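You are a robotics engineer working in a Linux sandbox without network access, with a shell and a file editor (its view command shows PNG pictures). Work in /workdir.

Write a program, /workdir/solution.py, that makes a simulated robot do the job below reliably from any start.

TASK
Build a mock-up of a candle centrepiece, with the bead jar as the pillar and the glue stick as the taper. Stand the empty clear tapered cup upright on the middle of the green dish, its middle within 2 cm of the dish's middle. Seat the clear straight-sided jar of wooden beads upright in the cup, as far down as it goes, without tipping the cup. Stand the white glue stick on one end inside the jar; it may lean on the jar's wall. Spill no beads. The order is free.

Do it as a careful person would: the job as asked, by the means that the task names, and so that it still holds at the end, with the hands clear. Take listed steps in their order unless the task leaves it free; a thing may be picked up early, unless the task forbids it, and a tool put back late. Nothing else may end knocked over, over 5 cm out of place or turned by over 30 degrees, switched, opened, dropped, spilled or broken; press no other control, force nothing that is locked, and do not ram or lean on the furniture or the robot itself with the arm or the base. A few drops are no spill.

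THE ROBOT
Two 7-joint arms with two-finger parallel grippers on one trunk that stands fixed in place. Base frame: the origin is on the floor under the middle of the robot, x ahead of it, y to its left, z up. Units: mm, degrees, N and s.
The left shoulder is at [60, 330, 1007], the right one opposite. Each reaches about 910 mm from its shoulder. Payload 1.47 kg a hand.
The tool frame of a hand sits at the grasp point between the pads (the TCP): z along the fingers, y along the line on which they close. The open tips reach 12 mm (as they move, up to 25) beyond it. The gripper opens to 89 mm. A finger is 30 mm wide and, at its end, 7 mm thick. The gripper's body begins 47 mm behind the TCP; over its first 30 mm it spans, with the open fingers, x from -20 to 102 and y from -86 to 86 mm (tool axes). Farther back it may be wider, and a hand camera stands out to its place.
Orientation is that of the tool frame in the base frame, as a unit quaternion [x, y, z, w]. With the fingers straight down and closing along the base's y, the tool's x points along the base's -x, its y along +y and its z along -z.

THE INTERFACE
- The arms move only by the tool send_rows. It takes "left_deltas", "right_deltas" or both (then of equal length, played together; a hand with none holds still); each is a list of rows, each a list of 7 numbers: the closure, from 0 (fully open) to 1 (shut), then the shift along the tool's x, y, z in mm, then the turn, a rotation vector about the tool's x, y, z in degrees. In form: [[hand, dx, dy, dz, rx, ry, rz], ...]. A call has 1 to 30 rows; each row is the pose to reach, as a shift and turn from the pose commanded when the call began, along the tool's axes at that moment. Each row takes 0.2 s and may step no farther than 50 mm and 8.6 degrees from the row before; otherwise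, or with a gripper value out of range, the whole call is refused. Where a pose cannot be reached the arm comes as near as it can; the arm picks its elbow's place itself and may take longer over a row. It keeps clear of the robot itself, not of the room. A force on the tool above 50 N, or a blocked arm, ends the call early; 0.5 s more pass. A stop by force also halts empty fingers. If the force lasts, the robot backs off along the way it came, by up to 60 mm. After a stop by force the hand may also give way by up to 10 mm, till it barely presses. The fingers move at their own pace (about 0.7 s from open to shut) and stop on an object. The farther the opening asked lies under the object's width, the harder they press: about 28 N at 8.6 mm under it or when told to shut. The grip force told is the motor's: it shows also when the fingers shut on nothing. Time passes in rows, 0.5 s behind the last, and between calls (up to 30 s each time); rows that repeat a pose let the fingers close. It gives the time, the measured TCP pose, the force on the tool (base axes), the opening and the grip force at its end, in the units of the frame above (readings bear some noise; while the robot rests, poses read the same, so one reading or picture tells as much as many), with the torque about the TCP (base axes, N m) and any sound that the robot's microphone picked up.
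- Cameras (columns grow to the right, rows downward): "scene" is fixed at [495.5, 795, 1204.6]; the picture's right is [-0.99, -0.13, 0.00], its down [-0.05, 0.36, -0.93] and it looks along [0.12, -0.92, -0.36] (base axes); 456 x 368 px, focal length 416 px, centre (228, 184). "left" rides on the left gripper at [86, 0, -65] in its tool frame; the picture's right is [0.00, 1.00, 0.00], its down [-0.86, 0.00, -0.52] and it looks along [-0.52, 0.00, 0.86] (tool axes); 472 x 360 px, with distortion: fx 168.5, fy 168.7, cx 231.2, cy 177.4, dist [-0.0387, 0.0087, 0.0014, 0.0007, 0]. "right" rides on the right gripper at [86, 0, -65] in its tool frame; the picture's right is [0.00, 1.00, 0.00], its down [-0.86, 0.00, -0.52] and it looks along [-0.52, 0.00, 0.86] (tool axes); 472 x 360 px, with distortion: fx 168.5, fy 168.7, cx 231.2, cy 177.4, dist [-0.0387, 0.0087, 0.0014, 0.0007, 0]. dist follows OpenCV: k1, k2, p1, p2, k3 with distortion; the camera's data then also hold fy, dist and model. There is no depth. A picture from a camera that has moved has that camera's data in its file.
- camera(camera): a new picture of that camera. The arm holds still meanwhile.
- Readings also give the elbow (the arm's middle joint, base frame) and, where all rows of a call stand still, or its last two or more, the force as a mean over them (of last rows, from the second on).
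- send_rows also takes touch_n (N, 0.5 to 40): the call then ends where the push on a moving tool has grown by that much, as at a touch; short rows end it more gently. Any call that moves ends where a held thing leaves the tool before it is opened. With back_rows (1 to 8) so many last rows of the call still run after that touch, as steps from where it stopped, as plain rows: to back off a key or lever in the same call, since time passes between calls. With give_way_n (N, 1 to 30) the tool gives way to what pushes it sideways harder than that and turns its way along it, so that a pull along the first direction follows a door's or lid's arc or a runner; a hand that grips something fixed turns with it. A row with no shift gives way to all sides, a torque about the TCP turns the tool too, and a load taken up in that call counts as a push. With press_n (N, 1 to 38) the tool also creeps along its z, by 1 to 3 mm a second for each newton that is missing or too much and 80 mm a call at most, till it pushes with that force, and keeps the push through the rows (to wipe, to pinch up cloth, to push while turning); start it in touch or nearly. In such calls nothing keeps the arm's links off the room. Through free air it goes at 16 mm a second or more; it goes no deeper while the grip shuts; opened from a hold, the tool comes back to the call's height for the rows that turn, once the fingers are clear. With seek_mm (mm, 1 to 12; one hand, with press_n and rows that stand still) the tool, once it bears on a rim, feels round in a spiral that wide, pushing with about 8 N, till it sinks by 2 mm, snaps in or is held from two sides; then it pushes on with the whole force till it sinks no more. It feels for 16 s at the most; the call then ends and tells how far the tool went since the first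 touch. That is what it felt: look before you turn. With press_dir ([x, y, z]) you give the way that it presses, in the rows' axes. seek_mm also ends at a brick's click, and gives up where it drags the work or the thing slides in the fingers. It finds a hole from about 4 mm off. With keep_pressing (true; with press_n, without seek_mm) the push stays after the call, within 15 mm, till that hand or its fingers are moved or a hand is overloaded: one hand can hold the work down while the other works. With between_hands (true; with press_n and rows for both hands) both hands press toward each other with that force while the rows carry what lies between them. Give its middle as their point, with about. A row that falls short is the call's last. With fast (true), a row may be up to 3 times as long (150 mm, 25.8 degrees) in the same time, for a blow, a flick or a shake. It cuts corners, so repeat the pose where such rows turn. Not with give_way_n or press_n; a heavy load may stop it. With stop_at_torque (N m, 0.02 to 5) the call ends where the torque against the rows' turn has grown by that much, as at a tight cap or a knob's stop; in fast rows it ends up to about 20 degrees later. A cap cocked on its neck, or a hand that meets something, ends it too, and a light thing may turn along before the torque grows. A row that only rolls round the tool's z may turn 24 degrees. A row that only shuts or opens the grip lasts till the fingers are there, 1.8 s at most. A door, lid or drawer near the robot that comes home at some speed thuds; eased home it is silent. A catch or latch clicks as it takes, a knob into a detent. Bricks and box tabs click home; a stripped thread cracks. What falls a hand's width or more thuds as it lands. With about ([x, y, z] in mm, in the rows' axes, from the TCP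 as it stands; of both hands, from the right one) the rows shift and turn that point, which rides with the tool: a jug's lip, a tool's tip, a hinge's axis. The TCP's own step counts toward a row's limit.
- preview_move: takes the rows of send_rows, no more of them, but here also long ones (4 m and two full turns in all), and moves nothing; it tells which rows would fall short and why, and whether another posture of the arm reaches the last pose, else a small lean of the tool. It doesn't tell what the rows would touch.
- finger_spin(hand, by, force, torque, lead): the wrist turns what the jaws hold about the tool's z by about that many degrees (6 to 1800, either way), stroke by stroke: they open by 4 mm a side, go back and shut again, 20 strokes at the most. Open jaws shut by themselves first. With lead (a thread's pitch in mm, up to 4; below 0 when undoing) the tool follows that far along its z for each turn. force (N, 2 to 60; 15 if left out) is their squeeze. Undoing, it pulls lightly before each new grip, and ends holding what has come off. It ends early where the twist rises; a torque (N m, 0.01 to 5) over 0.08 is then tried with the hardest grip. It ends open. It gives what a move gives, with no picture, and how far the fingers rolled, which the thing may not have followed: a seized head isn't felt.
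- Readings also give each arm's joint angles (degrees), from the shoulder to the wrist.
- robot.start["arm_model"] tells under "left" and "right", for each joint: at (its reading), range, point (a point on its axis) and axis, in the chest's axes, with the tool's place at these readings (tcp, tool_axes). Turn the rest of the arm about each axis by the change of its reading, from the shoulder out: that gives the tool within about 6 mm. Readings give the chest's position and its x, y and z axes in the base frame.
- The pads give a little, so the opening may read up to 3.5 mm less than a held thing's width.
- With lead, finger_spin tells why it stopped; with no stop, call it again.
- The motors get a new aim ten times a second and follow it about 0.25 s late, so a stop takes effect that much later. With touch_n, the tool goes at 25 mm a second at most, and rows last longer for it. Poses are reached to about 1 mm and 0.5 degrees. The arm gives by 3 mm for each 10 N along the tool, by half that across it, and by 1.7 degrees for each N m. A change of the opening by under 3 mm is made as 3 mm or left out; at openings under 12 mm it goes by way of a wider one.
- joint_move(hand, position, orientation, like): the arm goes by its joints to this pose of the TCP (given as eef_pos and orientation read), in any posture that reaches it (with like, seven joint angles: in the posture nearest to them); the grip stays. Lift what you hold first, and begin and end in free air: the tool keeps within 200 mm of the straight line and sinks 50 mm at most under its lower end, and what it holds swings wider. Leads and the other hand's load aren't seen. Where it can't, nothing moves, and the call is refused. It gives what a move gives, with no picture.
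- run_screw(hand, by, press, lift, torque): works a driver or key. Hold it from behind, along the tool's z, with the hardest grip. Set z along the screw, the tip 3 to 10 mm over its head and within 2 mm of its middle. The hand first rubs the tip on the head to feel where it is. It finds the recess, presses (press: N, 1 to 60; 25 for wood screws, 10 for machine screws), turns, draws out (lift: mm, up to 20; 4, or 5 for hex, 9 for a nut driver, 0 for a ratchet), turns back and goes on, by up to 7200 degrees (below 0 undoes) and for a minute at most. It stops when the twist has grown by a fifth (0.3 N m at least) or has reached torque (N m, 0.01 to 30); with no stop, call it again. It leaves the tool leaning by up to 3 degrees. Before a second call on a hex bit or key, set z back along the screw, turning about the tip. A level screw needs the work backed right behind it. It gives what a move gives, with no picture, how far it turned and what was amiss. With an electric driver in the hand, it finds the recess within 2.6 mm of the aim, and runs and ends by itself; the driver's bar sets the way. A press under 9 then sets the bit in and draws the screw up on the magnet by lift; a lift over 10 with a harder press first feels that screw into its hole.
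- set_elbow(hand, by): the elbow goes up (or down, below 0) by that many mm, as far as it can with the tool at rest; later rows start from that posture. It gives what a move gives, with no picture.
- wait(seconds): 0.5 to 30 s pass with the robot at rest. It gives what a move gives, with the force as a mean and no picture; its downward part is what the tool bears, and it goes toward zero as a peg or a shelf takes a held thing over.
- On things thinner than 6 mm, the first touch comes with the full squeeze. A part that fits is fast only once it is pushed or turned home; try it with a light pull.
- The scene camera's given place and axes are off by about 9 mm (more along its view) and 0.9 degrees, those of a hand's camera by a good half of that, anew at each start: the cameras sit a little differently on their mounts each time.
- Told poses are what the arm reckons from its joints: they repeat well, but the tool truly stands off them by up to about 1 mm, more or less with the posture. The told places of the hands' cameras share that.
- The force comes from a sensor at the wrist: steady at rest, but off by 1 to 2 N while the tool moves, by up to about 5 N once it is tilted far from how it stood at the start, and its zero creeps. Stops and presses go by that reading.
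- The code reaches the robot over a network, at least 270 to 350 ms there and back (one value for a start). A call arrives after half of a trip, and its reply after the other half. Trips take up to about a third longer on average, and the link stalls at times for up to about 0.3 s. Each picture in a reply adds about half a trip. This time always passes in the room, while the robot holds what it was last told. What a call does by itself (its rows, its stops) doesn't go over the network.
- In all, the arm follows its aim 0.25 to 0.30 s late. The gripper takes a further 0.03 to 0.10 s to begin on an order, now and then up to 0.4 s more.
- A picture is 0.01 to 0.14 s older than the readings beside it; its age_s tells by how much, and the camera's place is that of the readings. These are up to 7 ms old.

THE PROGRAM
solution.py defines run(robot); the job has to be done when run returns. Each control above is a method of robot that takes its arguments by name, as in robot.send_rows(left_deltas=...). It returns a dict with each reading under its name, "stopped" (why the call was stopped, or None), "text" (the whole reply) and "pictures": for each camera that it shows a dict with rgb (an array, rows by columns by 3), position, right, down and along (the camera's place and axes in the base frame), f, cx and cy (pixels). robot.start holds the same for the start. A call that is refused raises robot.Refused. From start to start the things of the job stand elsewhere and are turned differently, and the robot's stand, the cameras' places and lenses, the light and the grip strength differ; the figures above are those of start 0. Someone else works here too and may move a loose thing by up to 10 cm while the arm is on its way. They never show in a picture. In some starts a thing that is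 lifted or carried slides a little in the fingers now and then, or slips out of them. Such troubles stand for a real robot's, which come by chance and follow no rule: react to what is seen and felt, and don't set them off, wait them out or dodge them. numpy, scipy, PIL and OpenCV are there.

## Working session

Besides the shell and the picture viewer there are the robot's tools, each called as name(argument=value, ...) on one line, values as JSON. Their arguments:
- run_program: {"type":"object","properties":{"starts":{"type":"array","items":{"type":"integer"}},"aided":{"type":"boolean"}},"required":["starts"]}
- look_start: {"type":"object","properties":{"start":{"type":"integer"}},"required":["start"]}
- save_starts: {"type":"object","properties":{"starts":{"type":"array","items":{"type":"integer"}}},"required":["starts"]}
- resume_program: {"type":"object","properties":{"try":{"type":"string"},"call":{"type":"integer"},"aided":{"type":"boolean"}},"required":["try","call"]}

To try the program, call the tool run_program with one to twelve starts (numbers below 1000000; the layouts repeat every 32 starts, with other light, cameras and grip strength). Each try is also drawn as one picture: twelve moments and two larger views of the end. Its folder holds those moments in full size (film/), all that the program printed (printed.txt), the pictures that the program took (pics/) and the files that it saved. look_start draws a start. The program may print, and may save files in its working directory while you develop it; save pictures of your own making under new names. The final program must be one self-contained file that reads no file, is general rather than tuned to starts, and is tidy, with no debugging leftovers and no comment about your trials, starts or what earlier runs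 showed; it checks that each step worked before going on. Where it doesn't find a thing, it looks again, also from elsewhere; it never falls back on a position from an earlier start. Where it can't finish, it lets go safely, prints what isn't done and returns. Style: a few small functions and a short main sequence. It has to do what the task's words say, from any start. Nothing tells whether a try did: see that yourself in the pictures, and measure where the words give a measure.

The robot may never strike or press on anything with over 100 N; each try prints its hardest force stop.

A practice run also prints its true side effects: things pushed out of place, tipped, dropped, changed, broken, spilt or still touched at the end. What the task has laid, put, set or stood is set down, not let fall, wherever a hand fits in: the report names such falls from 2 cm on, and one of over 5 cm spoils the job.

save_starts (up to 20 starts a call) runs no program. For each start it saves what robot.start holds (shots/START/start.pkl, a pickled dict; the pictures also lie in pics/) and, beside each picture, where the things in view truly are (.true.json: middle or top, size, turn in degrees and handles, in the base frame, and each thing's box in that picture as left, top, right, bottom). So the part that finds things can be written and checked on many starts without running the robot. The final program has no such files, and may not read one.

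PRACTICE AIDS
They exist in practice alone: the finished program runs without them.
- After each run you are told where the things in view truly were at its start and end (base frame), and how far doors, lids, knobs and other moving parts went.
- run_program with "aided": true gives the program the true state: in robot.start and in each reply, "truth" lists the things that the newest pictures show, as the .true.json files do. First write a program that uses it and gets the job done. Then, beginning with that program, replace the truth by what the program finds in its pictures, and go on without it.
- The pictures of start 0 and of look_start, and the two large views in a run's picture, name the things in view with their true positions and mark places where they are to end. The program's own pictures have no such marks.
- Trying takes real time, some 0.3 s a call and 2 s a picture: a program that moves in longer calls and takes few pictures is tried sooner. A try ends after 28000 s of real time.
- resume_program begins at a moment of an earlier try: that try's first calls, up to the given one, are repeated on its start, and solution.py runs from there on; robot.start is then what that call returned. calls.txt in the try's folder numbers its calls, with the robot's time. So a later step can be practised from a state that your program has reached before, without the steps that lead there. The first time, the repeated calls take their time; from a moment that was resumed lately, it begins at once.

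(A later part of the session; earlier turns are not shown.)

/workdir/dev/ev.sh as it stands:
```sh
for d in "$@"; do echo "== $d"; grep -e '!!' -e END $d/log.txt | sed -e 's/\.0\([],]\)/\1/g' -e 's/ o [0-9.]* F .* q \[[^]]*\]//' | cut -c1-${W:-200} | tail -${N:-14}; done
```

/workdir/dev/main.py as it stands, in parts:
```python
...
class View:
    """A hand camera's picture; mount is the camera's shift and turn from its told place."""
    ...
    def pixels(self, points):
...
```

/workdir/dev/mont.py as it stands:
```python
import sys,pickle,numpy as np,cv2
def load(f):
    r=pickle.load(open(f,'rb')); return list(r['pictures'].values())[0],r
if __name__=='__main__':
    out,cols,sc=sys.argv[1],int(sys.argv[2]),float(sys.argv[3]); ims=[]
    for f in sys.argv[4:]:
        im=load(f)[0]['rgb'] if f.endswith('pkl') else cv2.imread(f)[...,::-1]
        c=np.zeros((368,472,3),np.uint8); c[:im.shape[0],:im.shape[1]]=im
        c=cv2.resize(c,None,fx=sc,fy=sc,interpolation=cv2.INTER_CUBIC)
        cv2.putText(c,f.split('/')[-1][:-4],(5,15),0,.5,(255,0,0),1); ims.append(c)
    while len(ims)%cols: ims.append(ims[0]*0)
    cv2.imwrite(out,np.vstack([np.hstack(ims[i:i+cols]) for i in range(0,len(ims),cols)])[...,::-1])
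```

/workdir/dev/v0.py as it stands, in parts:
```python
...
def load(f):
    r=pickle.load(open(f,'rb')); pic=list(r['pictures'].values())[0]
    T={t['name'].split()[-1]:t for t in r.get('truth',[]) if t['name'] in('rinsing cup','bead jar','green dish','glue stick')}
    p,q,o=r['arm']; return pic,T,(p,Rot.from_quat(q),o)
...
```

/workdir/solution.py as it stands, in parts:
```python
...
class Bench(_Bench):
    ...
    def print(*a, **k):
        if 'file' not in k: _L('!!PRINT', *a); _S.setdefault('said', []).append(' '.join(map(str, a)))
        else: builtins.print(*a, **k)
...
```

```bash
cd /workdir && cut -c1-190 runs/007_start0/log.txt | sed -e 's/ F \[[^]]*\] q \[[^]]*\]//' | tail -150
```

```text
 100.9 #43 r move/lift_to/park [652.8 210.5 959.9] o 88.8  
 106.5 #44 r move/park/use [ 470.7 -417.4 1061.3] o 88.8  
 107.6 #45 r park/use/locate [ 470.9 -417.  1060.4] o 88.8  
 110.5 #46 l move/look_over/locate [638.3 245.4 959.5] o 88.8  
 110.5 #47 pic 14_l_inspect.locate
 110.5     find dish w130 foot 760: ([683.8, 238.8], 0, 0.99) err [ 0.8 -0.2]
 110.5 #48 pic 15_l_inspect
 110.5     find jar w25 foot 799: None
 110.5     find cup w25 foot 764: ([685.5, 239.2], 0, 0.59) err [1.5 0.2]
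 114.4 #49 l move/park/use [ 470.7  417.7 1060.5] o 88.8  
 115.5 #50 l park/use/locate [ 471.   417.1 1060.3] o 88.8  
 121.2 #51 r move/look_over/locate [649.7 208.5 959.3] o 88.8  
 121.2 #52 pic 16_r_inspect.locate
 121.2     find dish w130 foot 760: ([683.3, 239.4], 0, 1.0) err [0.3 0.4]
 121.2 #53 pic 17_r_bring_round.inspect
 121.2     find jar w25 foot 799: None
 121.2     find cup w25 foot 764: ([684.6, 239.8], 0, 0.56) err [0.6 0.8]
 126.7 #54 r move/look_over/locate [ 692.2 -292.1  958.8] o 88.8  
 126.7 #55 pic 18_r_bring_round.locate
 126.7     find jar w130 foot 760: ([736.1, -289.3], 0, 1.0) err [-0.9 -0.3]
 128.7 #56 r move/look_over/pick_round [ 691.  -292.1  889. ] o 88.8  
 128.7 #57 pic 19_r_bring_round.pick_round
 128.7     find jar w110 foot 760: ([734.8, -288.8], 0, 0.99) err [-2.2  0.2]
 132.7 #58 r move/pick_round/bring_round [ 734.4 -288.6  844.3] o 88.8  
 134.1 #59 r jaws/grip/pick_round [ 734.3 -288.7  844.2] o 67.2  
 134.1 #60 pic 20_r_bring_round.jar_into_cup
 136.1 #61 r move/lift_to/carry [ 734.3 -289.   889.4] o 66.7  rel [-28.8  -0.   31.1] tilt 1
 141.7 #62 r move/carry/jar_into_cup [791.5 121.8 889.6] o 66.7  rel [-28.8  -0.2  31.4] tilt 1
 143.4 #63 r move/lift_to/jar_into_cup [791.4 121.8 961.6] o 66.7  rel [-28.8  -0.1  31.5] tilt 1
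 143.4 #64 pic 21_r_bring_round.jar_into_cup
 143.4     find cup w25 foot 764: None !!MISSED
 146.6 #65 r move/jar_into_cup/bring_round [683.9 239.9 961. ] o 66.7  rel [-28.5   0.   30.9] tilt 1
 146.6 #66 pic 22_r_bring_round.jar_into_cup
 151.4 !!MOVED cup [684.0, 239.0, 809.0] -> [686.0, 242.0, 809.0] tilt 0 yaw 110.0 110.0 move/set_down/jar_into_cup
 151.4 #67 r move/set_down/jar_into_cup [684.1 240.  884.9] o 66.7 stopped in row 5 (right hand): the force on the tool changed by as muc 
 152.7 #68 r jaws/let_go/set_down [684.1 239.9 884.8] o 88.8  
 154.3 #69 r move/let_go/set_down [652.4 210.8 928. ] o 88.8  
 155.6 #70 r move/lift_to/park [652.7 210.7 960. ] o 88.8  
 161.3 #71 r move/park/use [ 470.3 -417.  1062.1] o 88.8  
 162.3 #72 r park/use/locate [ 470.3 -416.7 1060. ] o 88.8  
 165.4 #73 l move/look_over/locate [638.4 245.6 959.7] o 88.8  
 165.4 #74 pic 23_l_inspect.locate
 165.4     find dish w130 foot 760: ([683.7, 238.6], 0, 0.77) err [ 0.7 -0.4]
 165.4 #75 pic 24_l_inspect
 165.4     find jar w25 foot 799: ([690.1, 245.0], 0, 0.86) err [5.1 4. ] !!WRONG
 170.2 #76 l move/look_over/locate [ 596.4 -169.3  960.6] o 88.8  
 170.2 #77 pic 25_l_bring_stick.locate
 170.2     find stick w130 foot 760: ([627.9, -198.0], 92, 0.91) err [-2.1  2. ]
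 176.8 #78 l move/park/use [ 471.6  417.9 1059.8] o 88.8  
 177.9 #79 l park/use/locate [ 470.4  417.7 1059.4] o 88.8  
 181.0 #80 r move/look_over/locate [ 585.3 -209.   960.9] o 88.8  
 181.0 #81 pic 26_r_bring_stick.locate
 181.0     find stick w130 foot 760: ([626.9, -198.0], 90, 0.9) err [-3.1  2. ]
 188.8 #82 r move/pick_stick/bring_stick [ 630.3 -153.5  960.6] o 88.8  
 190.6 #83 r move/pick_stick/bring_stick [ 630.  -153.4  829.6] o 88.8  
 190.6 #84 pic 27_r_bring_stick.pick_stick
 190.6     find stick w110 foot 760: ([627.9, -194.0], 93, 0.92) err [-2.1  6. ] !!WRONG
 193.3 #85 r jaws/pick_stick/bring_stick [ 630.5 -153.3  830.2] o 27.6  
 194.3 !!MOVED stick [630.0, -200.0, 765.0] -> [647.0, -242.0, 766.0] tilt 90 yaw 0.0 0.0 move/pick_stick/bring_stick
 194.3 #86 r move/pick_stick/bring_stick [ 628.5 -152.8  806.2] o 27.6  
 196.4 !!MOVED stick [647.0, -242.0, 766.0] -> [674.0, -267.0, 766.0] tilt 90 yaw 0.0 -180.0 move/pick_stick/bring_stick
 196.4 #87 r move/pick_stick/bring_stick [ 628.2 -152.8  785.2] o 27.6 stopped in row 2 (right hand): the force on the tool changed by as 
 197.5 #88 r move/pick_stick/bring_stick [ 627.5 -152.8  786.4] o 27.6  
 198.7 #89 r jaws/grip/pick_stick [ 627.6 -152.8  786.4] o 1.6  
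 198.7 !!PRINT Trying again: the fingers did not shut on the stick
 200.4 #90 r jaws/put_back [ 627.6 -152.8  786.4] o 88.8  
 202.7 #91 r move/lift_to/put_back [ 628.4 -153.3  960.3] o 88.8  
 209.3 #92 r move/park/use [ 471.3 -417.7 1060.4] o 88.8  
 210.4 #93 r park/use/locate [ 471.5 -417.6 1060.4] o 88.8  
 213.3 #94 l move/look_over/locate [639.3 244.7 959.9] o 88.8  
 213.3 #95 pic 28_l_inspect.locate
 213.3     find dish w130 foot 760: ([683.7, 238.1], 0, 0.73) err [ 0.7 -0.9]
 213.3 #96 pic 29_l_inspect
 213.3     find jar w25 foot 799: ([681.4, 242.2], 0, 0.86) err [-3.6  1.2]
 218.2 #97 l move/look_over/locate [ 597.3 -169.5  959.1] o 88.8  
 218.2 #98 pic 30_l_bring_stick.locate
 218.2     find stick w130 foot 760: ([673.0, -268.0], 92, 0.9) err [-1. -1.]
 224.7 #99 l move/park/use [ 470.8  417.9 1059.4] o 88.8  
 226.0 #100 l park/use/locate [ 470.9  417.9 1060. ] o 88.8  
 228.7 #101 r move/look_over/locate [ 627.9 -272.2  960.9] o 88.8  
 228.7 #102 pic 31_r_bring_stick.locate
 228.7     find stick w130 foot 760: ([672.0, -266.0], 92, 0.98) err [-2.  1.]
 236.9 #103 r move/pick_stick/bring_stick [ 670.6 -218.9  960.7] o 88.8  
 238.8 #104 r move/pick_stick/bring_stick [ 670.3 -218.6  830.4] o 88.8  
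 238.8 #105 pic 32_r_bring_stick.pick_stick
 238.8     find stick w110 foot 760: ([674.0, -261.0], 92, 1.06) err [-0.  6.] !!WRONG
 241.5 #106 r jaws/pick_stick/bring_stick [ 670.5 -218.8  830.8] o 27.6  
 242.6 #107 r move/pick_stick/bring_stick [ 673.2 -219.7  806.2] o 27.6  
 244.7 #108 r move/pick_stick/bring_stick [ 672.7 -219.9  785.2] o 27.6 stopped in row 2 (right hand): the force on the tool changed by as m
 245.7 #109 r move/pick_stick/bring_stick [ 672.4 -220.   786. ] o 27.6  
 247.8 #110 r jaws/grip/pick_stick [ 672.4 -220.1  785.9] o 10.3  
 249.0 #111 r move/lift_to/pick_stick [ 672.1 -219.7  819.7] o 10.8  rel [-46.1  -0.8  34. ] tilt 107
 250.5 #112 r move/lift_to/stand_stick [ 672.8 -220.1  860.4] o 10.8  rel [-46.   -0.4  34.3] tilt 108
 253.3 #113 r move/stand_stick/bring_stick [ 698.5 -147.1  882.1] o 1.2 stopped in row 11 (right hand): the held thing left the tool; the co
 253.3 !!PRINT Trying again: the stick slipped out of the fingers
 254.9 #114 r jaws/put_back [ 698.5 -147.1  881.8] o 88.8  
 256.4 #115 r move/lift_to/put_back [ 698.4 -147.2  959.7] o 88.8  
 262.1 #116 r move/park/use [ 470.9 -417.4 1059.4] o 88.8  
 263.3 #117 r park/use/locate [ 470.9 -417.2 1059.7] o 88.8  
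 266.2 #118 l move/look_over/locate [639.4 244.  960. ] o 88.8  
 266.2 #119 pic 33_l_inspect.locate
 266.2     find dish w130 foot 760: ([683.3, 238.5], 0, 0.73) err [ 0.3 -0.5]
 266.2 #120 pic 34_l_inspect
 266.2     find jar w25 foot 799: ([681.3, 242.2], 0, 0.86) err [-3.7  1.2]
 270.1 #121 l move/park/use [ 470.6  416.8 1060.3] o 88.8  
 271.2 #122 l park/use/locate [ 470.6  417.2 1060.2] o 88.8  
 273.9 #123 r move/look_over/locate [ 629.5 -271.8  960.2] o 88.8  
 273.9 #124 pic 35_r_bring_stick.locate
 273.9     find stick w130 foot 760: ([699.1, -210.0], 84, 0.96) err [-1.9 -1. ]
 276.7 #125 r move/look_over/locate [ 654.7 -219.1  959.4] o 88.8  
 276.7 #126 pic 36_r_bring_stick.locate
 276.7     find stick w130 foot 760: ([700.2, -209.0], 86, 0.93) err [-0.8 -0. ]
 284.3 #127 r move/pick_stick/bring_stick [ 703.5 -162.6  959.6] o 88.8  
 286.2 #128 r move/pick_stick/bring_stick [ 702.9 -162.9  829.7] o 88.8  
 286.2 #129 pic 37_r_bring_stick.pick_stick
 286.2     find stick w110 foot 760: ([700.6, -203.1], 88, 1.05) err [-0.4  5.9] !!WRONG
 288.9 #130 r jaws/pick_stick/bring_stick [ 703.1 -162.3  829.7] o 27.6  
 290.0 #131 r move/pick_stick/bring_stick [ 703.7 -161.8  806.2] o 27.6  
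 292.0 #132 r move/pick_stick/bring_stick [ 703.2 -162.9  785.2] o 27.6 stopped in row 2 (right hand): the force on the tool changed by as 
 293.1 #133 r move/pick_stick/bring_stick [ 701.5 -162.2  786. ] o 27.6  
 294.6 #134 r jaws/grip/pick_stick [ 701.8 -162.1  786.3] o 10.8  
 295.9 #135 r move/lift_to/pick_stick [ 702.1 -162.9  819.8] o 10.8  rel [-47.2   0.7  20.5] tilt 90
 297.3 #136 r move/lift_to/stand_stick [ 702.1 -161.8  860.1] o 10.8  rel [-41.5  -0.6  46.9] tilt 128 !!SLID stick [ 5.7 -1.3 26.3]
 301.4 #137 r move/stand_stick/bring_stick [749.4 -12.2 912.3] o 10.8  rel [-41.2   0.6  46.8] tilt 145
 305.3 #138 r move/stand_stick/bring_stick [791.6 124.  959.4] o 10.8  rel [-41.4   0.4  48.3] tilt 174
 305.3 #139 pic 38_r_bring_stick.stand_stick
 305.3     find dish w25 foot 760: ([683.1, 239.0], 0, 0.93) err [0.1 0. ]
 308.8 #140 r move/stand_stick/bring_stick [ 791.2  123.9 1006.8] o 10.8  rel [-41.9   0.5  47.8] tilt 141
 311.7 #141 r move/stand_stick/bring_stick [ 631.8  194.1 1005.2] o 10.8  rel [-41.2   0.7  48.2] tilt 141
 311.7 #142 pic 39_r_bring_stick.stand_stick
 313.6 #143 r move/stand_stick/bring_stick [ 668.7  227.  1005.7] o 10.8  rel [-41.7   0.5  48.4] tilt 141
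 318.6 !!MOVED cup [686.0, 241.0, 809.0] -> [674.0, 227.0, 809.0] tilt 0 yaw 110.0 107.0 move/stand_stick/bring_stick
 318.6 !!MOVED jar [685.0, 241.0, 843.0] -> [673.0, 226.0, 843.0] tilt 2 yaw 92.0 89.0 move/stand_stick/bring_stick
 318.6 #144 r move/stand_stick/bring_stick [669.2 227.6 916. ] o 10.3 stopped in row 6 (right hand): the force on the tool changed by as muc
 318.6 #145 pic 40_r_bring_stick.stand_stick
 320.5 !!MOVED stick [706.0, 261.0, 876.0] -> [802.0, 306.0, 766.0] tilt 90 yaw -59.0 168.0 jaws/stand_stick/bring_stick
 320.5 #146 r jaws/stand_stick/bring_stick [669.2 226.8 914.9] o 44.9  
 322.2 !!MOVED stick [802.0, 306.0, 766.0] -> [858.0, 294.0, 766.0] tilt 90 yaw 168.0 -12.0 move/lift_to/stand_stick
 322.2 #147 r move/lift_to/stand_stick [ 668.8  226.7 1005.1] o 44.9  
 323.6 #148 r jaws/stand_stick/bring_stick [ 669.   226.6 1005.2] o 88.8  
 330.0 #149 r move/park/use [ 469.3 -416.8 1061.1] o 88.8  
 331.3 #150 r park/use/locate [ 470.7 -417.3 1059.5] o 88.8  
 334.2 #151 l move/look_over/locate [638.7 244.1 959.8] o 88.8  
 334.2 #152 pic 41_l_inspect.locate
 334.2     find dish w130 foot 760: ([684.6, 236.5], 0, 0.61) err [ 1.6 -2.5]
 334.2 #153 pic 42_l_inspect
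 334.2     find jar w25 foot 799: ([671.3, 228.6], 0, 0.89) err [-1.7  2.6]
 338.1 #154 l move/park [ 470.7  417.8 1059.3] o 88.8  
 339.2 #155 l park [ 471.1  417.4 1059.3] o 88.8  
 339.2 END {'cup': ([674.0, 227.0, 809.0], 0, [764.0, 854.0]), 'dish': ([683.0, 239.0, 773.0], 0, [760.0, 785.0]), 'jar': ([673.0, 226.0, 842.0], 2, [798.0, 887.0]), 'stick': ([858.0, 294.0,
```

View /workdir/runs/007_start0/film.png

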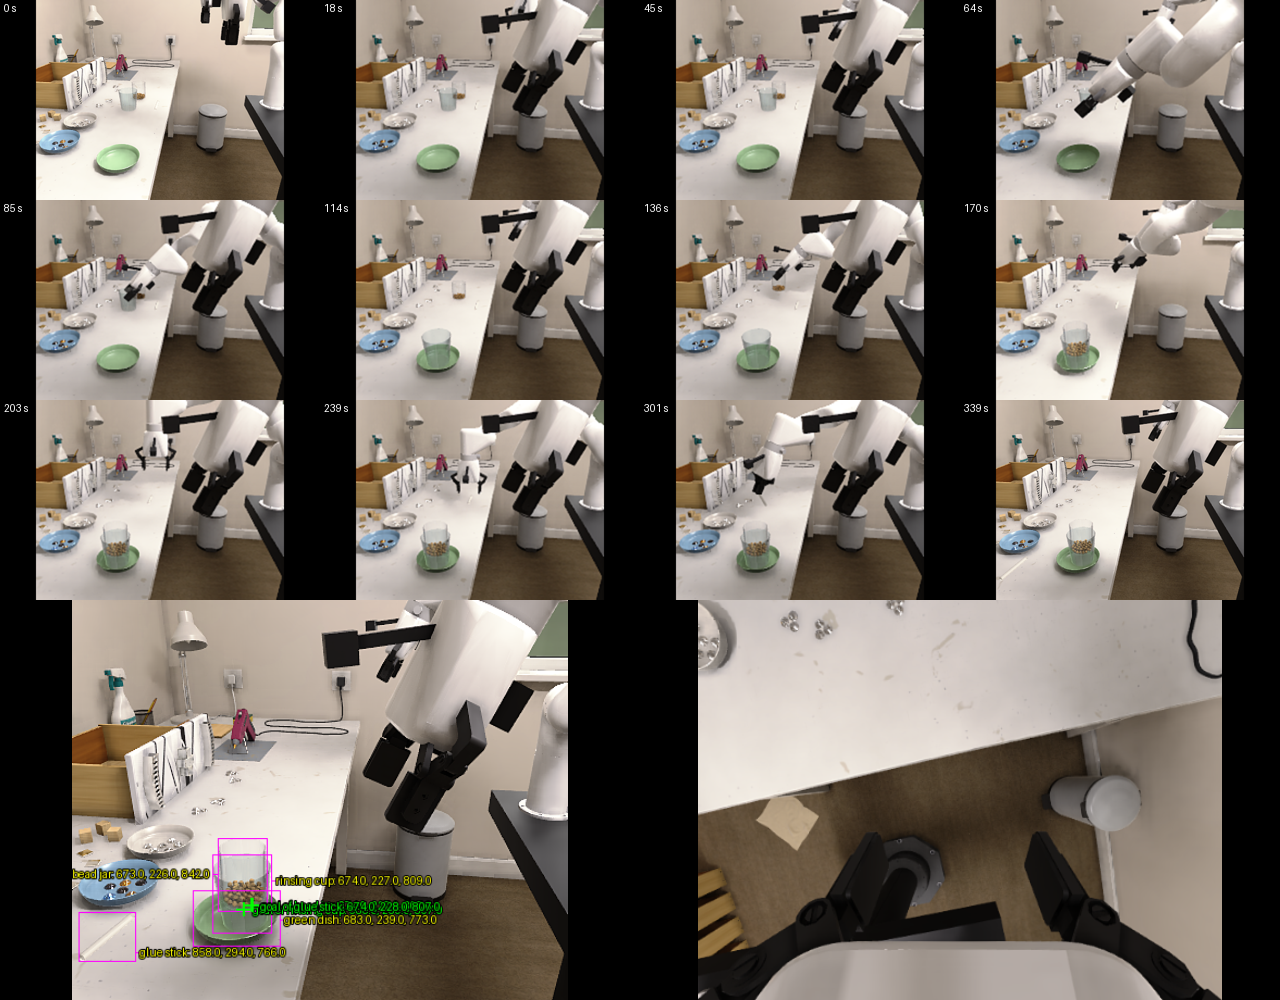

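```bash
cd /workdir && N=20 bash dev/ev.sh runs/007_start1; python3 dev/mont.py /tmp/a.png 3 1.2 runs/007_start0/{38,39,40}*.pkl $(ls runs/007_start1/*stand_stick*.pkl); ls runs/007_start1
```

```text
== runs/007_start1
  33.9     find jar w300 foot 760: ([581.5, -457.4], 0, 0.76) err [-288.5 -128.4] !!WRONG
  38.8     find stick w300 foot 760: ([677.3, -234.9], 86, 0.6) err [ -2.7 -34.9] !!WRONG
  54.6     find stick w300 foot 760: ([694.6, -71.9], 104, 0.58) err [ 14.6 128.1] !!WRONG
  60.1     find stick w300 foot 760: ([685.5, -139.3], 111, 0.55) err [ 5.5 60.7] !!WRONG
  65.0     find cup w25 foot 764: ([767.8, 239.2], 0, 0.66) err [ 84.8 314.2] !!WRONG
  92.2     find cup w25 foot 764: ([767.6, 238.4], 0, 0.72) err [-9.4  1.4] !!WRONG
 132.8     find cup w25 foot 764: ([767.8, 239], 0, 0.75) err [-9.2  2. ] !!WRONG
 150.4     find cup w25 foot 764: None !!MISSED
 162.8     find jar w25 foot 799: ([773.9, 239.2], 0, 0.86) err [-4.1  1.2] !!WRONG
 171.6     find stick w130 foot 760: ([676, -198], 89, 0.95) err [-4.  2.] !!WRONG
 181.4     find stick w110 foot 760: ([677, -194], 92, 0.9) err [-3.  6.] !!WRONG
 228.2     find jar w25 foot 799: ([773.7, 239.7], 0, 0.87) err [-4.3  1.7] !!WRONG
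 245.9     find stick w110 foot 760: ([679, 8], 92, 1.0) err [-1.  8.] !!WRONG
 282.0 !!MOVED stick [778, 238, 857] -> [770, 231, 859] tilt 13 yaw 17.0 30.0 jaws/stand_stick/bring_stick
 283.7 !!MOVED stick [770, 231, 859] -> [764, 232, 858] tilt 18 yaw 30.0 23.0 move/lift_to/stand_stick
 288.2     find jar w25 foot 799: ([786.9, 249.9], 0, 0.77) err [ 8.9 11.9] !!WRONG
 294.3 END {'cup': ([778, 238, 809], 0, [764, 854]), 'dish': ([776, 236, 773], 0, [760, 785]), 'jar': ([778, 238, 842], 0, [800, 885]), 'stick': ([766, 228, 858], 19, [808, 908])} [[-0.6, -0.1, 4.2, -
01_r_get_ready.pkl
02_r_get_ready.survey.pkl
03_r_get_ready.survey.pkl
04_l_get_ready.pkl
05_l_get_ready.survey.pkl
06_l_get_ready.survey.pkl
07_l_inspect.locate.pkl
08_l_inspect.pkl
09_l_bring_round.locate.pkl
10_l_bring_round.pick_round.pkl
11_l_bring_round.cup_onto_dish.pkl
12_l_inspect.locate.pkl
13_l_inspect.pkl
14_r_bring_round.locate.pkl
15_r_bring_round.pick_round.pkl
16_l_inspect.locate.pkl
17_l_inspect.pkl
18_l_bring_round.locate.pkl
19_l_bring_round.pick_round.pkl
20_l_bring_round.jar_into_cup.pkl
21_l_bring_round.jar_into_cup.pkl
22_l_bring_round.jar_into_cup.pkl
23_l_inspect.locate.pkl
24_l_inspect.pkl
25_r_bring_stick.locate.pkl
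26_r_bring_stick.pick_stick.pkl
27_l_inspect.locate.pkl
28_l_inspect.pkl
29_l_bring_stick.locate.pkl
30_l_bring_stick.pick_stick.pkl
31_l_bring_stick.stand_stick.pkl
32_l_bring_stick.stand_stick.pkl
33_l_bring_stick.stand_stick.pkl
34_l_inspect.locate.pkl
35_l_inspect.pkl
calls.txt
film
film.png
log.txt
pics
printed.txt
solution.py
```

View /tmp/a.png

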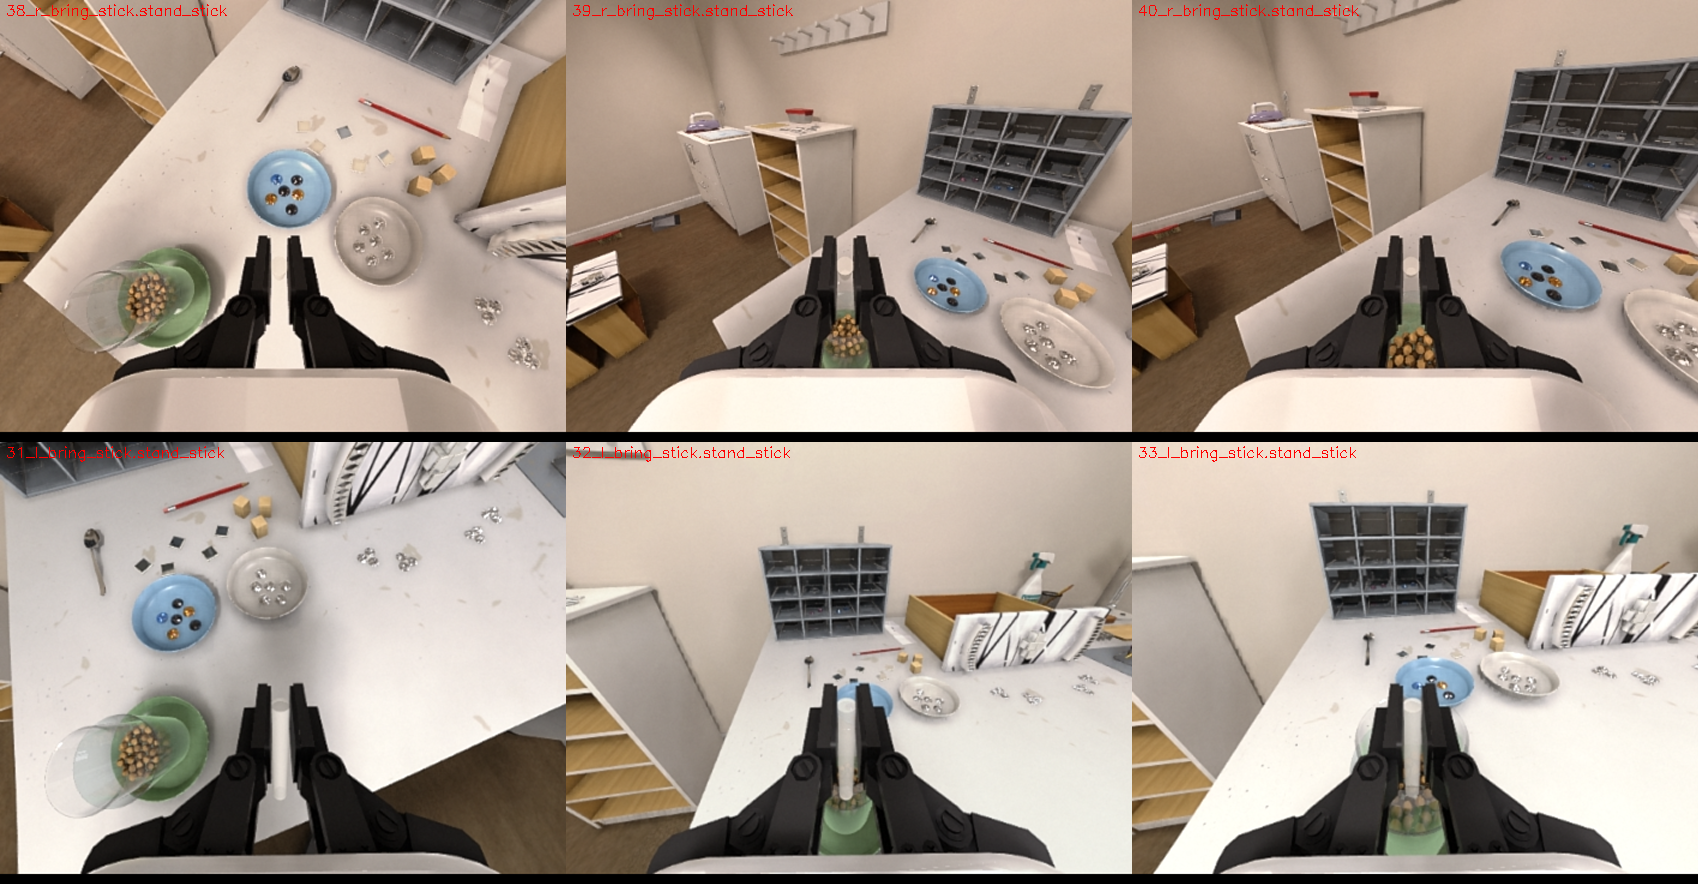

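```bash
cd /workdir && python3 dev/mont.py /tmp/a.png 3 1.4 runs/007_start0/{15,21,22}*.pkl runs/007_start1/{13,21,22}*.pkl
```

```text
(no output)
```

View /tmp/a.png

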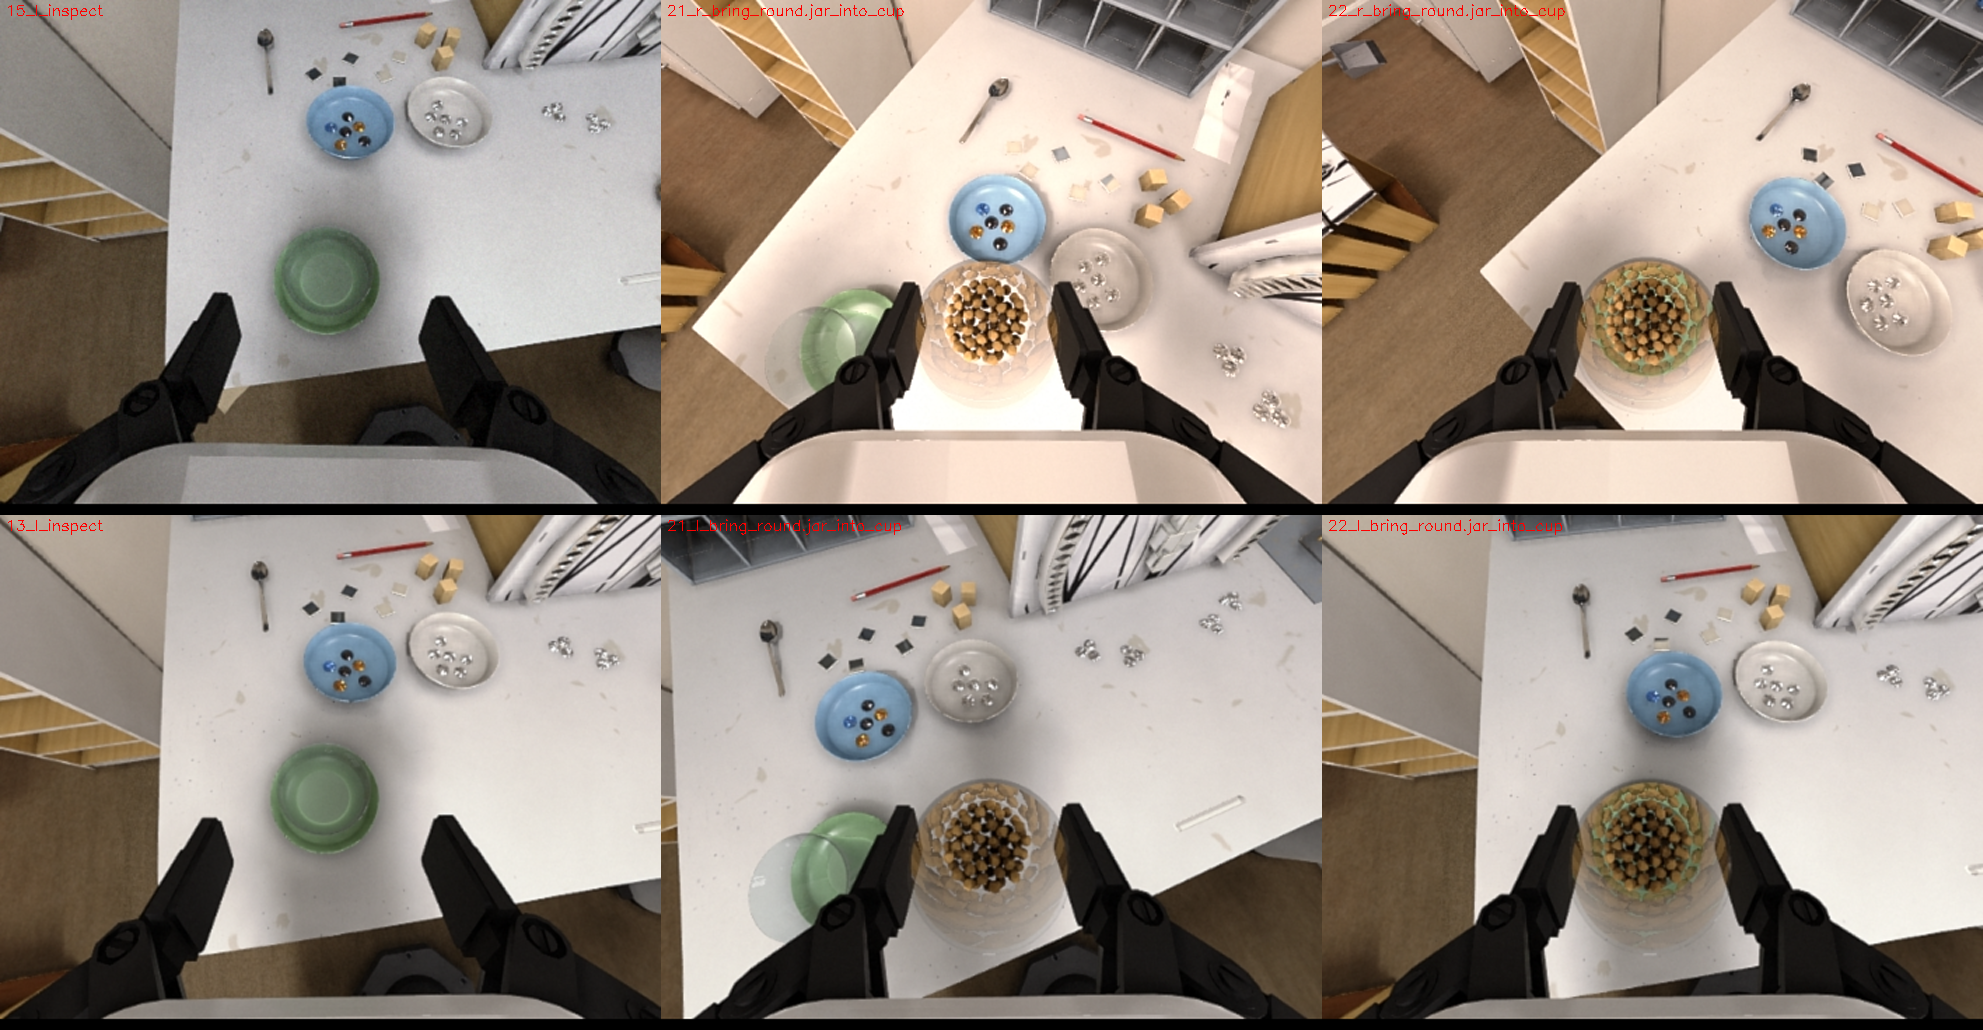

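```bash
cd /workdir && grep -n -i -A12 -B8 'jar_before' runs/006_start5/printed.txt | cut -c1-260 | head -50; ls runs/006_start5; sed -n 1,200p runs/006_start5/calls.txt | cut -c1-150 | sed -n 25,50p
```

```text
01_l_survey.pkl
02_r_survey.pkl
03_l_calib.pkl
04_r_calib.pkl
05_l_cup_far.pkl
06_l_cup_near.pkl
07_l_cup_at.pkl
08_l_cup_shut.pkl
09_l_cup_up.pkl
10_l_cup_before.pkl
11_l_cup_over.pkl
12_l_cup_down.pkl
13_l_cup_left.pkl
14_l_cup_left2.pkl
15_l_jar_far.pkl
16_l_jar_near.pkl
17_l_jar_at.pkl
18_l_jar_shut.pkl
19_l_jar_up.pkl
20_l_jar_before.pkl
21_l_jar_over.pkl
22_l_jar_down.pkl
23_l_jar_left.pkl
24_l_jar_left2.pkl
25_r_stick_far.pkl
26_r_stick_mid.pkl
27_r_stick_near.pkl
28_r_stick_up.pkl
29_r_stick_way.pkl
30_r_stick_before.pkl
31_s_stick_before.pkl
32_r_stick_over.pkl
33_r_stick_down.pkl
34_r_end.pkl
35_s_end.pkl
calls.txt
film
film.png
pics
printed.txt
solution.py
25 43.6 s camera
26 46.6 s send_rows
27 47.0 s camera
28 52.8 s send_rows
29 53.2 s camera
30 54.8 s send_rows
31 57.4 s send_rows
32 57.9 s camera
33 59.5 s send_rows
34 59.9 s camera
35 62.0 s send_rows
36 62.4 s camera
37 64.1 s send_rows
38 64.5 s camera
39 68.3 s send_rows
40 68.7 s camera
41 70.9 s send_rows
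42 72.3 s send_rows
43 72.6 s camera
44 74.7 s send_rows
45 75.1 s camera
46 78.6 s send_rows
47 79.2 s camera
48 82.2 s send_rows
49 82.5 s camera
50 84.7 s send_rows
```

```bash
cd /workdir && python3 - <<'E'
import pickle,glob,numpy as np
for f in sorted(glob.glob('runs/006_start5/*.pkl'))[11:24]:
    r=pickle.load(open(f,'rb'))
    T={t['name']:t for t in r['truth']}
    print(f.split('/')[-1],[k for k in r.keys()] if 'cup_down' in f else '', np.round(r['arm'][0]) if 'arm' in r else '', {k.split()[-1]:(T[k]['centre'],T[k]['tilt']) for k in T if k in('rinsing cup','bead jar','green dish')})
E
grep -n "jar" runs/006_start5/solution.py | head -20
```

```text
12_l_cup_down.pkl ['stopped', 'text', 'taken', 'truth', 'pictures', 'arm'] [669. 187. 839.] {'cup': ([669.0, 187.0, 809.0], 0), 'dish': ([669.0, 187.0, 773.0], 0), 'jar': ([632.0, -25.0, 803.0], 0)}
13_l_cup_left.pkl  [621. 199. 889.] {'cup': ([669.0, 187.0, 809.0], 0), 'dish': ([669.0, 187.0, 773.0], 0), 'jar': ([632.0, -25.0, 803.0], 0)}
14_l_cup_left2.pkl  [621. 199. 959.] {'cup': ([669.0, 187.0, 809.0], 0), 'dish': ([669.0, 187.0, 773.0], 0), 'jar': ([632.0, -25.0, 803.0], 0)}
15_l_jar_far.pkl  [583.   3. 950.] {'cup': ([669.0, 187.0, 809.0], 0), 'dish': ([669.0, 187.0, 773.0], 0), 'jar': ([632.0, -25.0, 803.0], 0)}
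16_l_jar_near.pkl  [591.   2. 883.] {'cup': ([669.0, 187.0, 809.0], 0), 'dish': ([669.0, 187.0, 773.0], 0), 'jar': ([632.0, -25.0, 803.0], 0)}
17_l_jar_at.pkl  [632. -24. 833.] {'cup': ([669.0, 187.0, 809.0], 0), 'dish': ([669.0, 187.0, 773.0], 0), 'jar': ([632.0, -25.0, 803.0], 0)}
18_l_jar_shut.pkl  [632. -24. 833.] {'cup': ([669.0, 187.0, 809.0], 0), 'dish': ([669.0, 187.0, 773.0], 0), 'jar': ([632.0, -25.0, 803.0], 0)}
19_l_jar_up.pkl  [633. -23. 945.] {'cup': ([669.0, 187.0, 809.0], 0), 'dish': ([669.0, 187.0, 773.0], 0), 'jar': ([633.0, -24.0, 914.0], 0)}
20_l_jar_before.pkl  [563. 212. 947.] {'cup': ([669.0, 187.0, 809.0], 0), 'dish': ([669.0, 187.0, 773.0], 0), 'jar': ([558.0, 211.0, 908.0], 1)}
21_l_jar_over.pkl  [667. 187. 943.] {'cup': ([679.0, 192.0, 809.0], 0), 'dish': ([669.0, 187.0, 773.0], 0), 'jar': ([667.0, 187.0, 912.0], 0)}
22_l_jar_down.pkl  [668. 187. 927.] {'cup': ([679.0, 191.0, 809.0], 0), 'dish': ([669.0, 187.0, 773.0], 0), 'jar': ([668.0, 187.0, 897.0], 1)}
23_l_jar_left.pkl  [619. 197. 975.] {'cup': ([677.0, 188.0, 809.0], 0), 'dish': ([669.0, 187.0, 773.0], 0), 'jar': ([677.0, 185.0, 840.0], 5)}
24_l_jar_left2.pkl  [ 619.  197. 1046.] {'cup': ([677.0, 188.0, 809.0], 0), 'dish': ([669.0, 187.0, 773.0], 0), 'jar': ([677.0, 185.0, 840.0], 5)}
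44:N={'cup':'rinsing cup','jar':'bead jar','dish':'green dish','stick':'glue stick'}
81:    use(A); h={'cup':75,'jar':73}[k]
94:    p=A.p.copy(); h={'cup':75,'jar':73}[k]
95:    other='jar' if k=='cup' else 'cup'
106:        print('SEAT0',W.T['jar'],W.T['cup'])
107:        go(A,A.p-Z*12,F,touch_n=8); print('SEAT1',W.T['jar'],W.T['cup'])
140:    if dist(A,pos('jar'))>850:
145:    j=pos('jar'); az=A.az(j); F=frame(az,90); z=F.apply(Z)
150:    go(A,np.r_[j[:2],904]-z*19,F,touch_n=4); snap(A,'stick_down'); print('STICK',W.T['stick'],W.T['jar'])
162:        bring('cup','dish'); bring('jar','cup'); stick()
```

```bash
cd /workdir && cat > dev/zoom.py <<'E'
import sys,pickle,numpy as np,cv2
sys.path.insert(0,'dev'); import main as M
NM={'cup':'rinsing cup','jar':'bead jar','dish':'green dish','stick':'glue stick'}
def load(f):
    r=pickle.load(open(f,'rb')); pic=list(r['pictures'].values())[0]
    T={k:t for t in r['truth'] for k in NM if NM[k]==t['name']}
    return M.View(pic,r.get('mount',np.zeros(6))),T,r
def tile(out,ims,cols):
    while len(ims)%cols: ims.append(ims[0]*0)
    cv2.imwrite(out,np.vstack([np.hstack(ims[i:i+cols]) for i in range(0,len(ims),cols)])[...,::-1])
if __name__=='__main__':
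    out,cols,name,half,sc=sys.argv[1],int(sys.argv[2]),sys.argv[3],int(sys.argv[4]),float(sys.argv[5]); ims=[]
    for f in sys.argv[6:]:
        v,T,r=load(f)
        if name not in T: continue
        u=v.pixels(np.array(T[name]['centre'],float))
        im=cv2.getRectSubPix(v.picture['rgb'],(2*half,2*half),(float(u[0]),float(u[1])))
        im=cv2.resize(im,None,fx=sc,fy=sc,interpolation=cv2.INTER_CUBIC)
        cv2.putText(im,f.split('/')[-2][2:]+'/'+f.split('/')[-1][:2],(3,12),0,.45,(255,0,0),1); ims.append(im)
    tile(out,ims,cols)
E
python3 dev/zoom.py /tmp/a.png 4 cup 60 3 runs/006_start*/*jar_before.pkl runs/005_start2/*jar_before.pkl runs/007_start?/21*.pkl runs/007_start1/13*.pkl
```

```text
Traceback (most recent call last):
  File "/workdir/dev/zoom.py", line 14, in <module>
    v,T,r=load(f)
          ~~~~^^^
  File "/workdir/dev/zoom.py", line 5, in load
    r=pickle.load(open(f,'rb')); pic=list(r['pictures'].values())[0]
                  ~~~~^^^^^^^^
FileNotFoundError: [Errno 2] No such file or directory: 'runs/005_start2/*jar_before.pkl'
```

View /tmp/a.png

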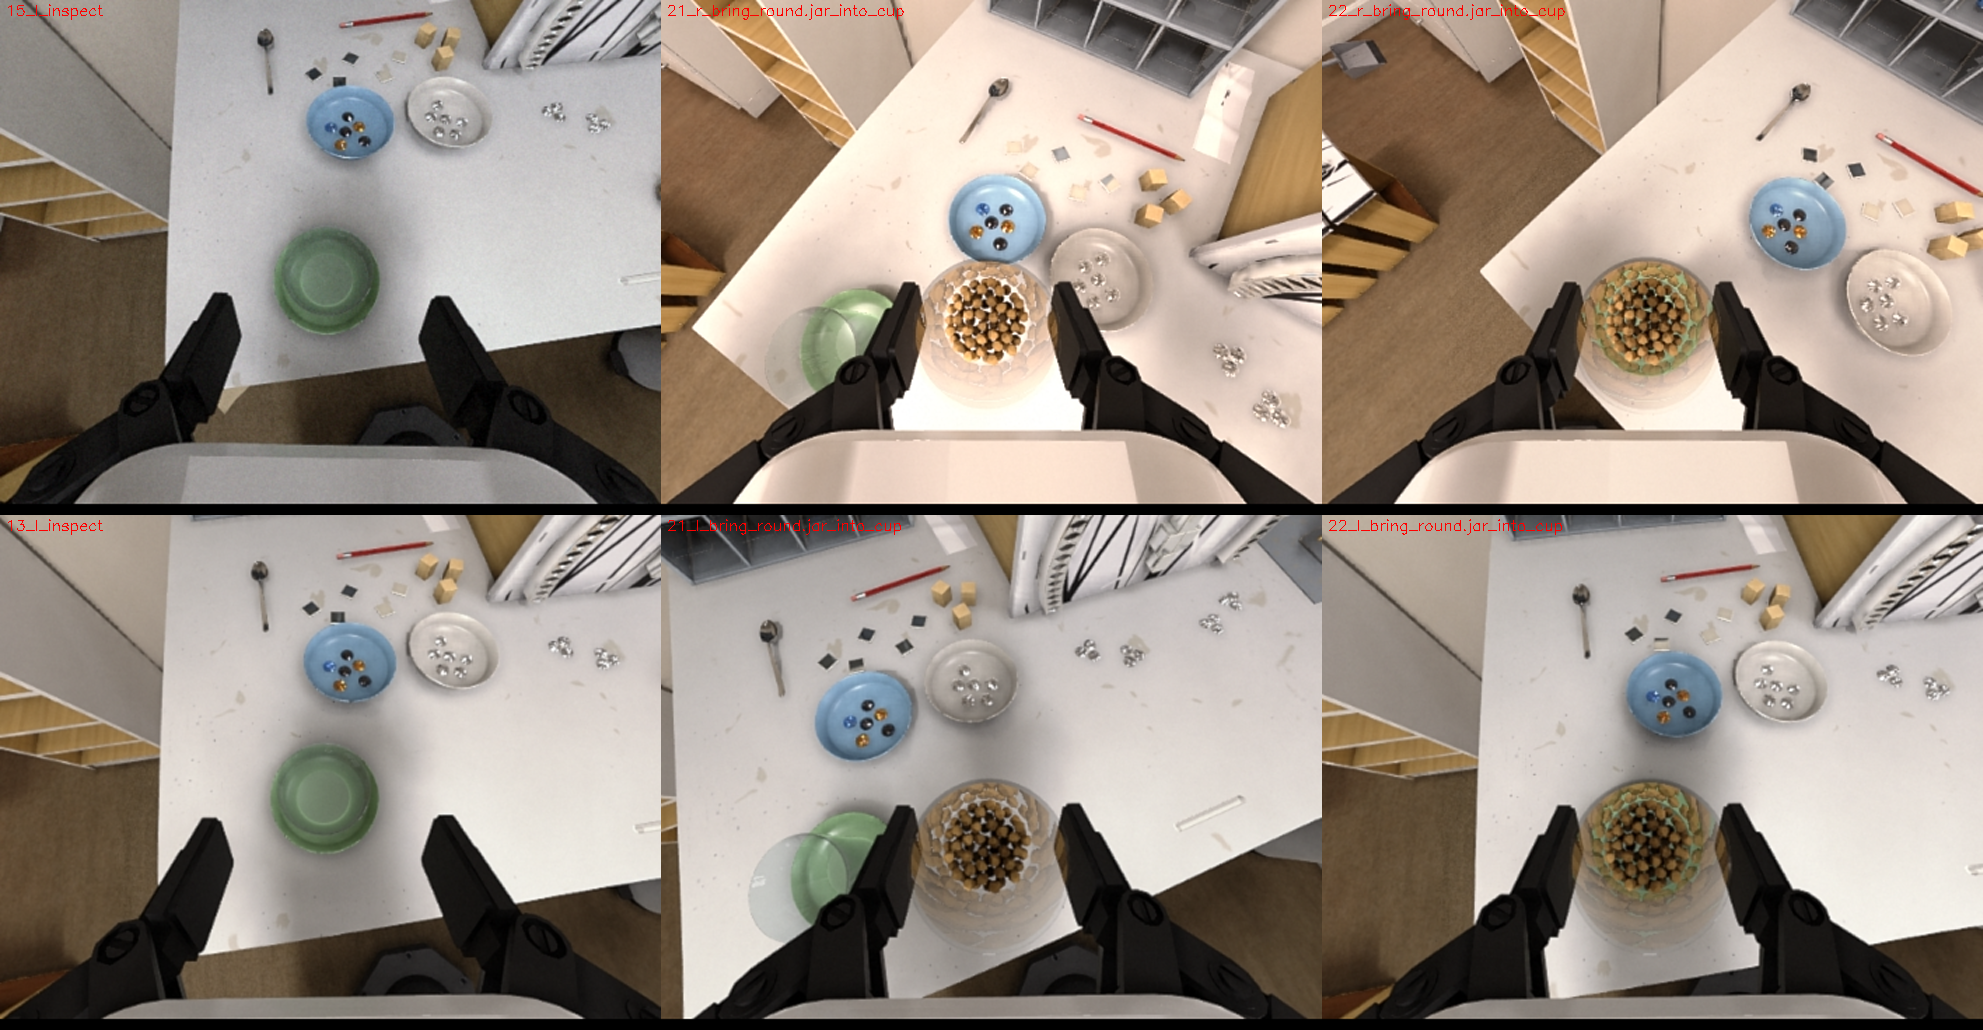

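```bash
cd /workdir && python3 dev/zoom.py /tmp/a.png 4 cup 60 3 runs/006_start*/*jar_before.pkl runs/007_start?/21*.pkl runs/007_start1/13*.pkl runs/007_start1/10*.pkl
```

```text
(no output)
```

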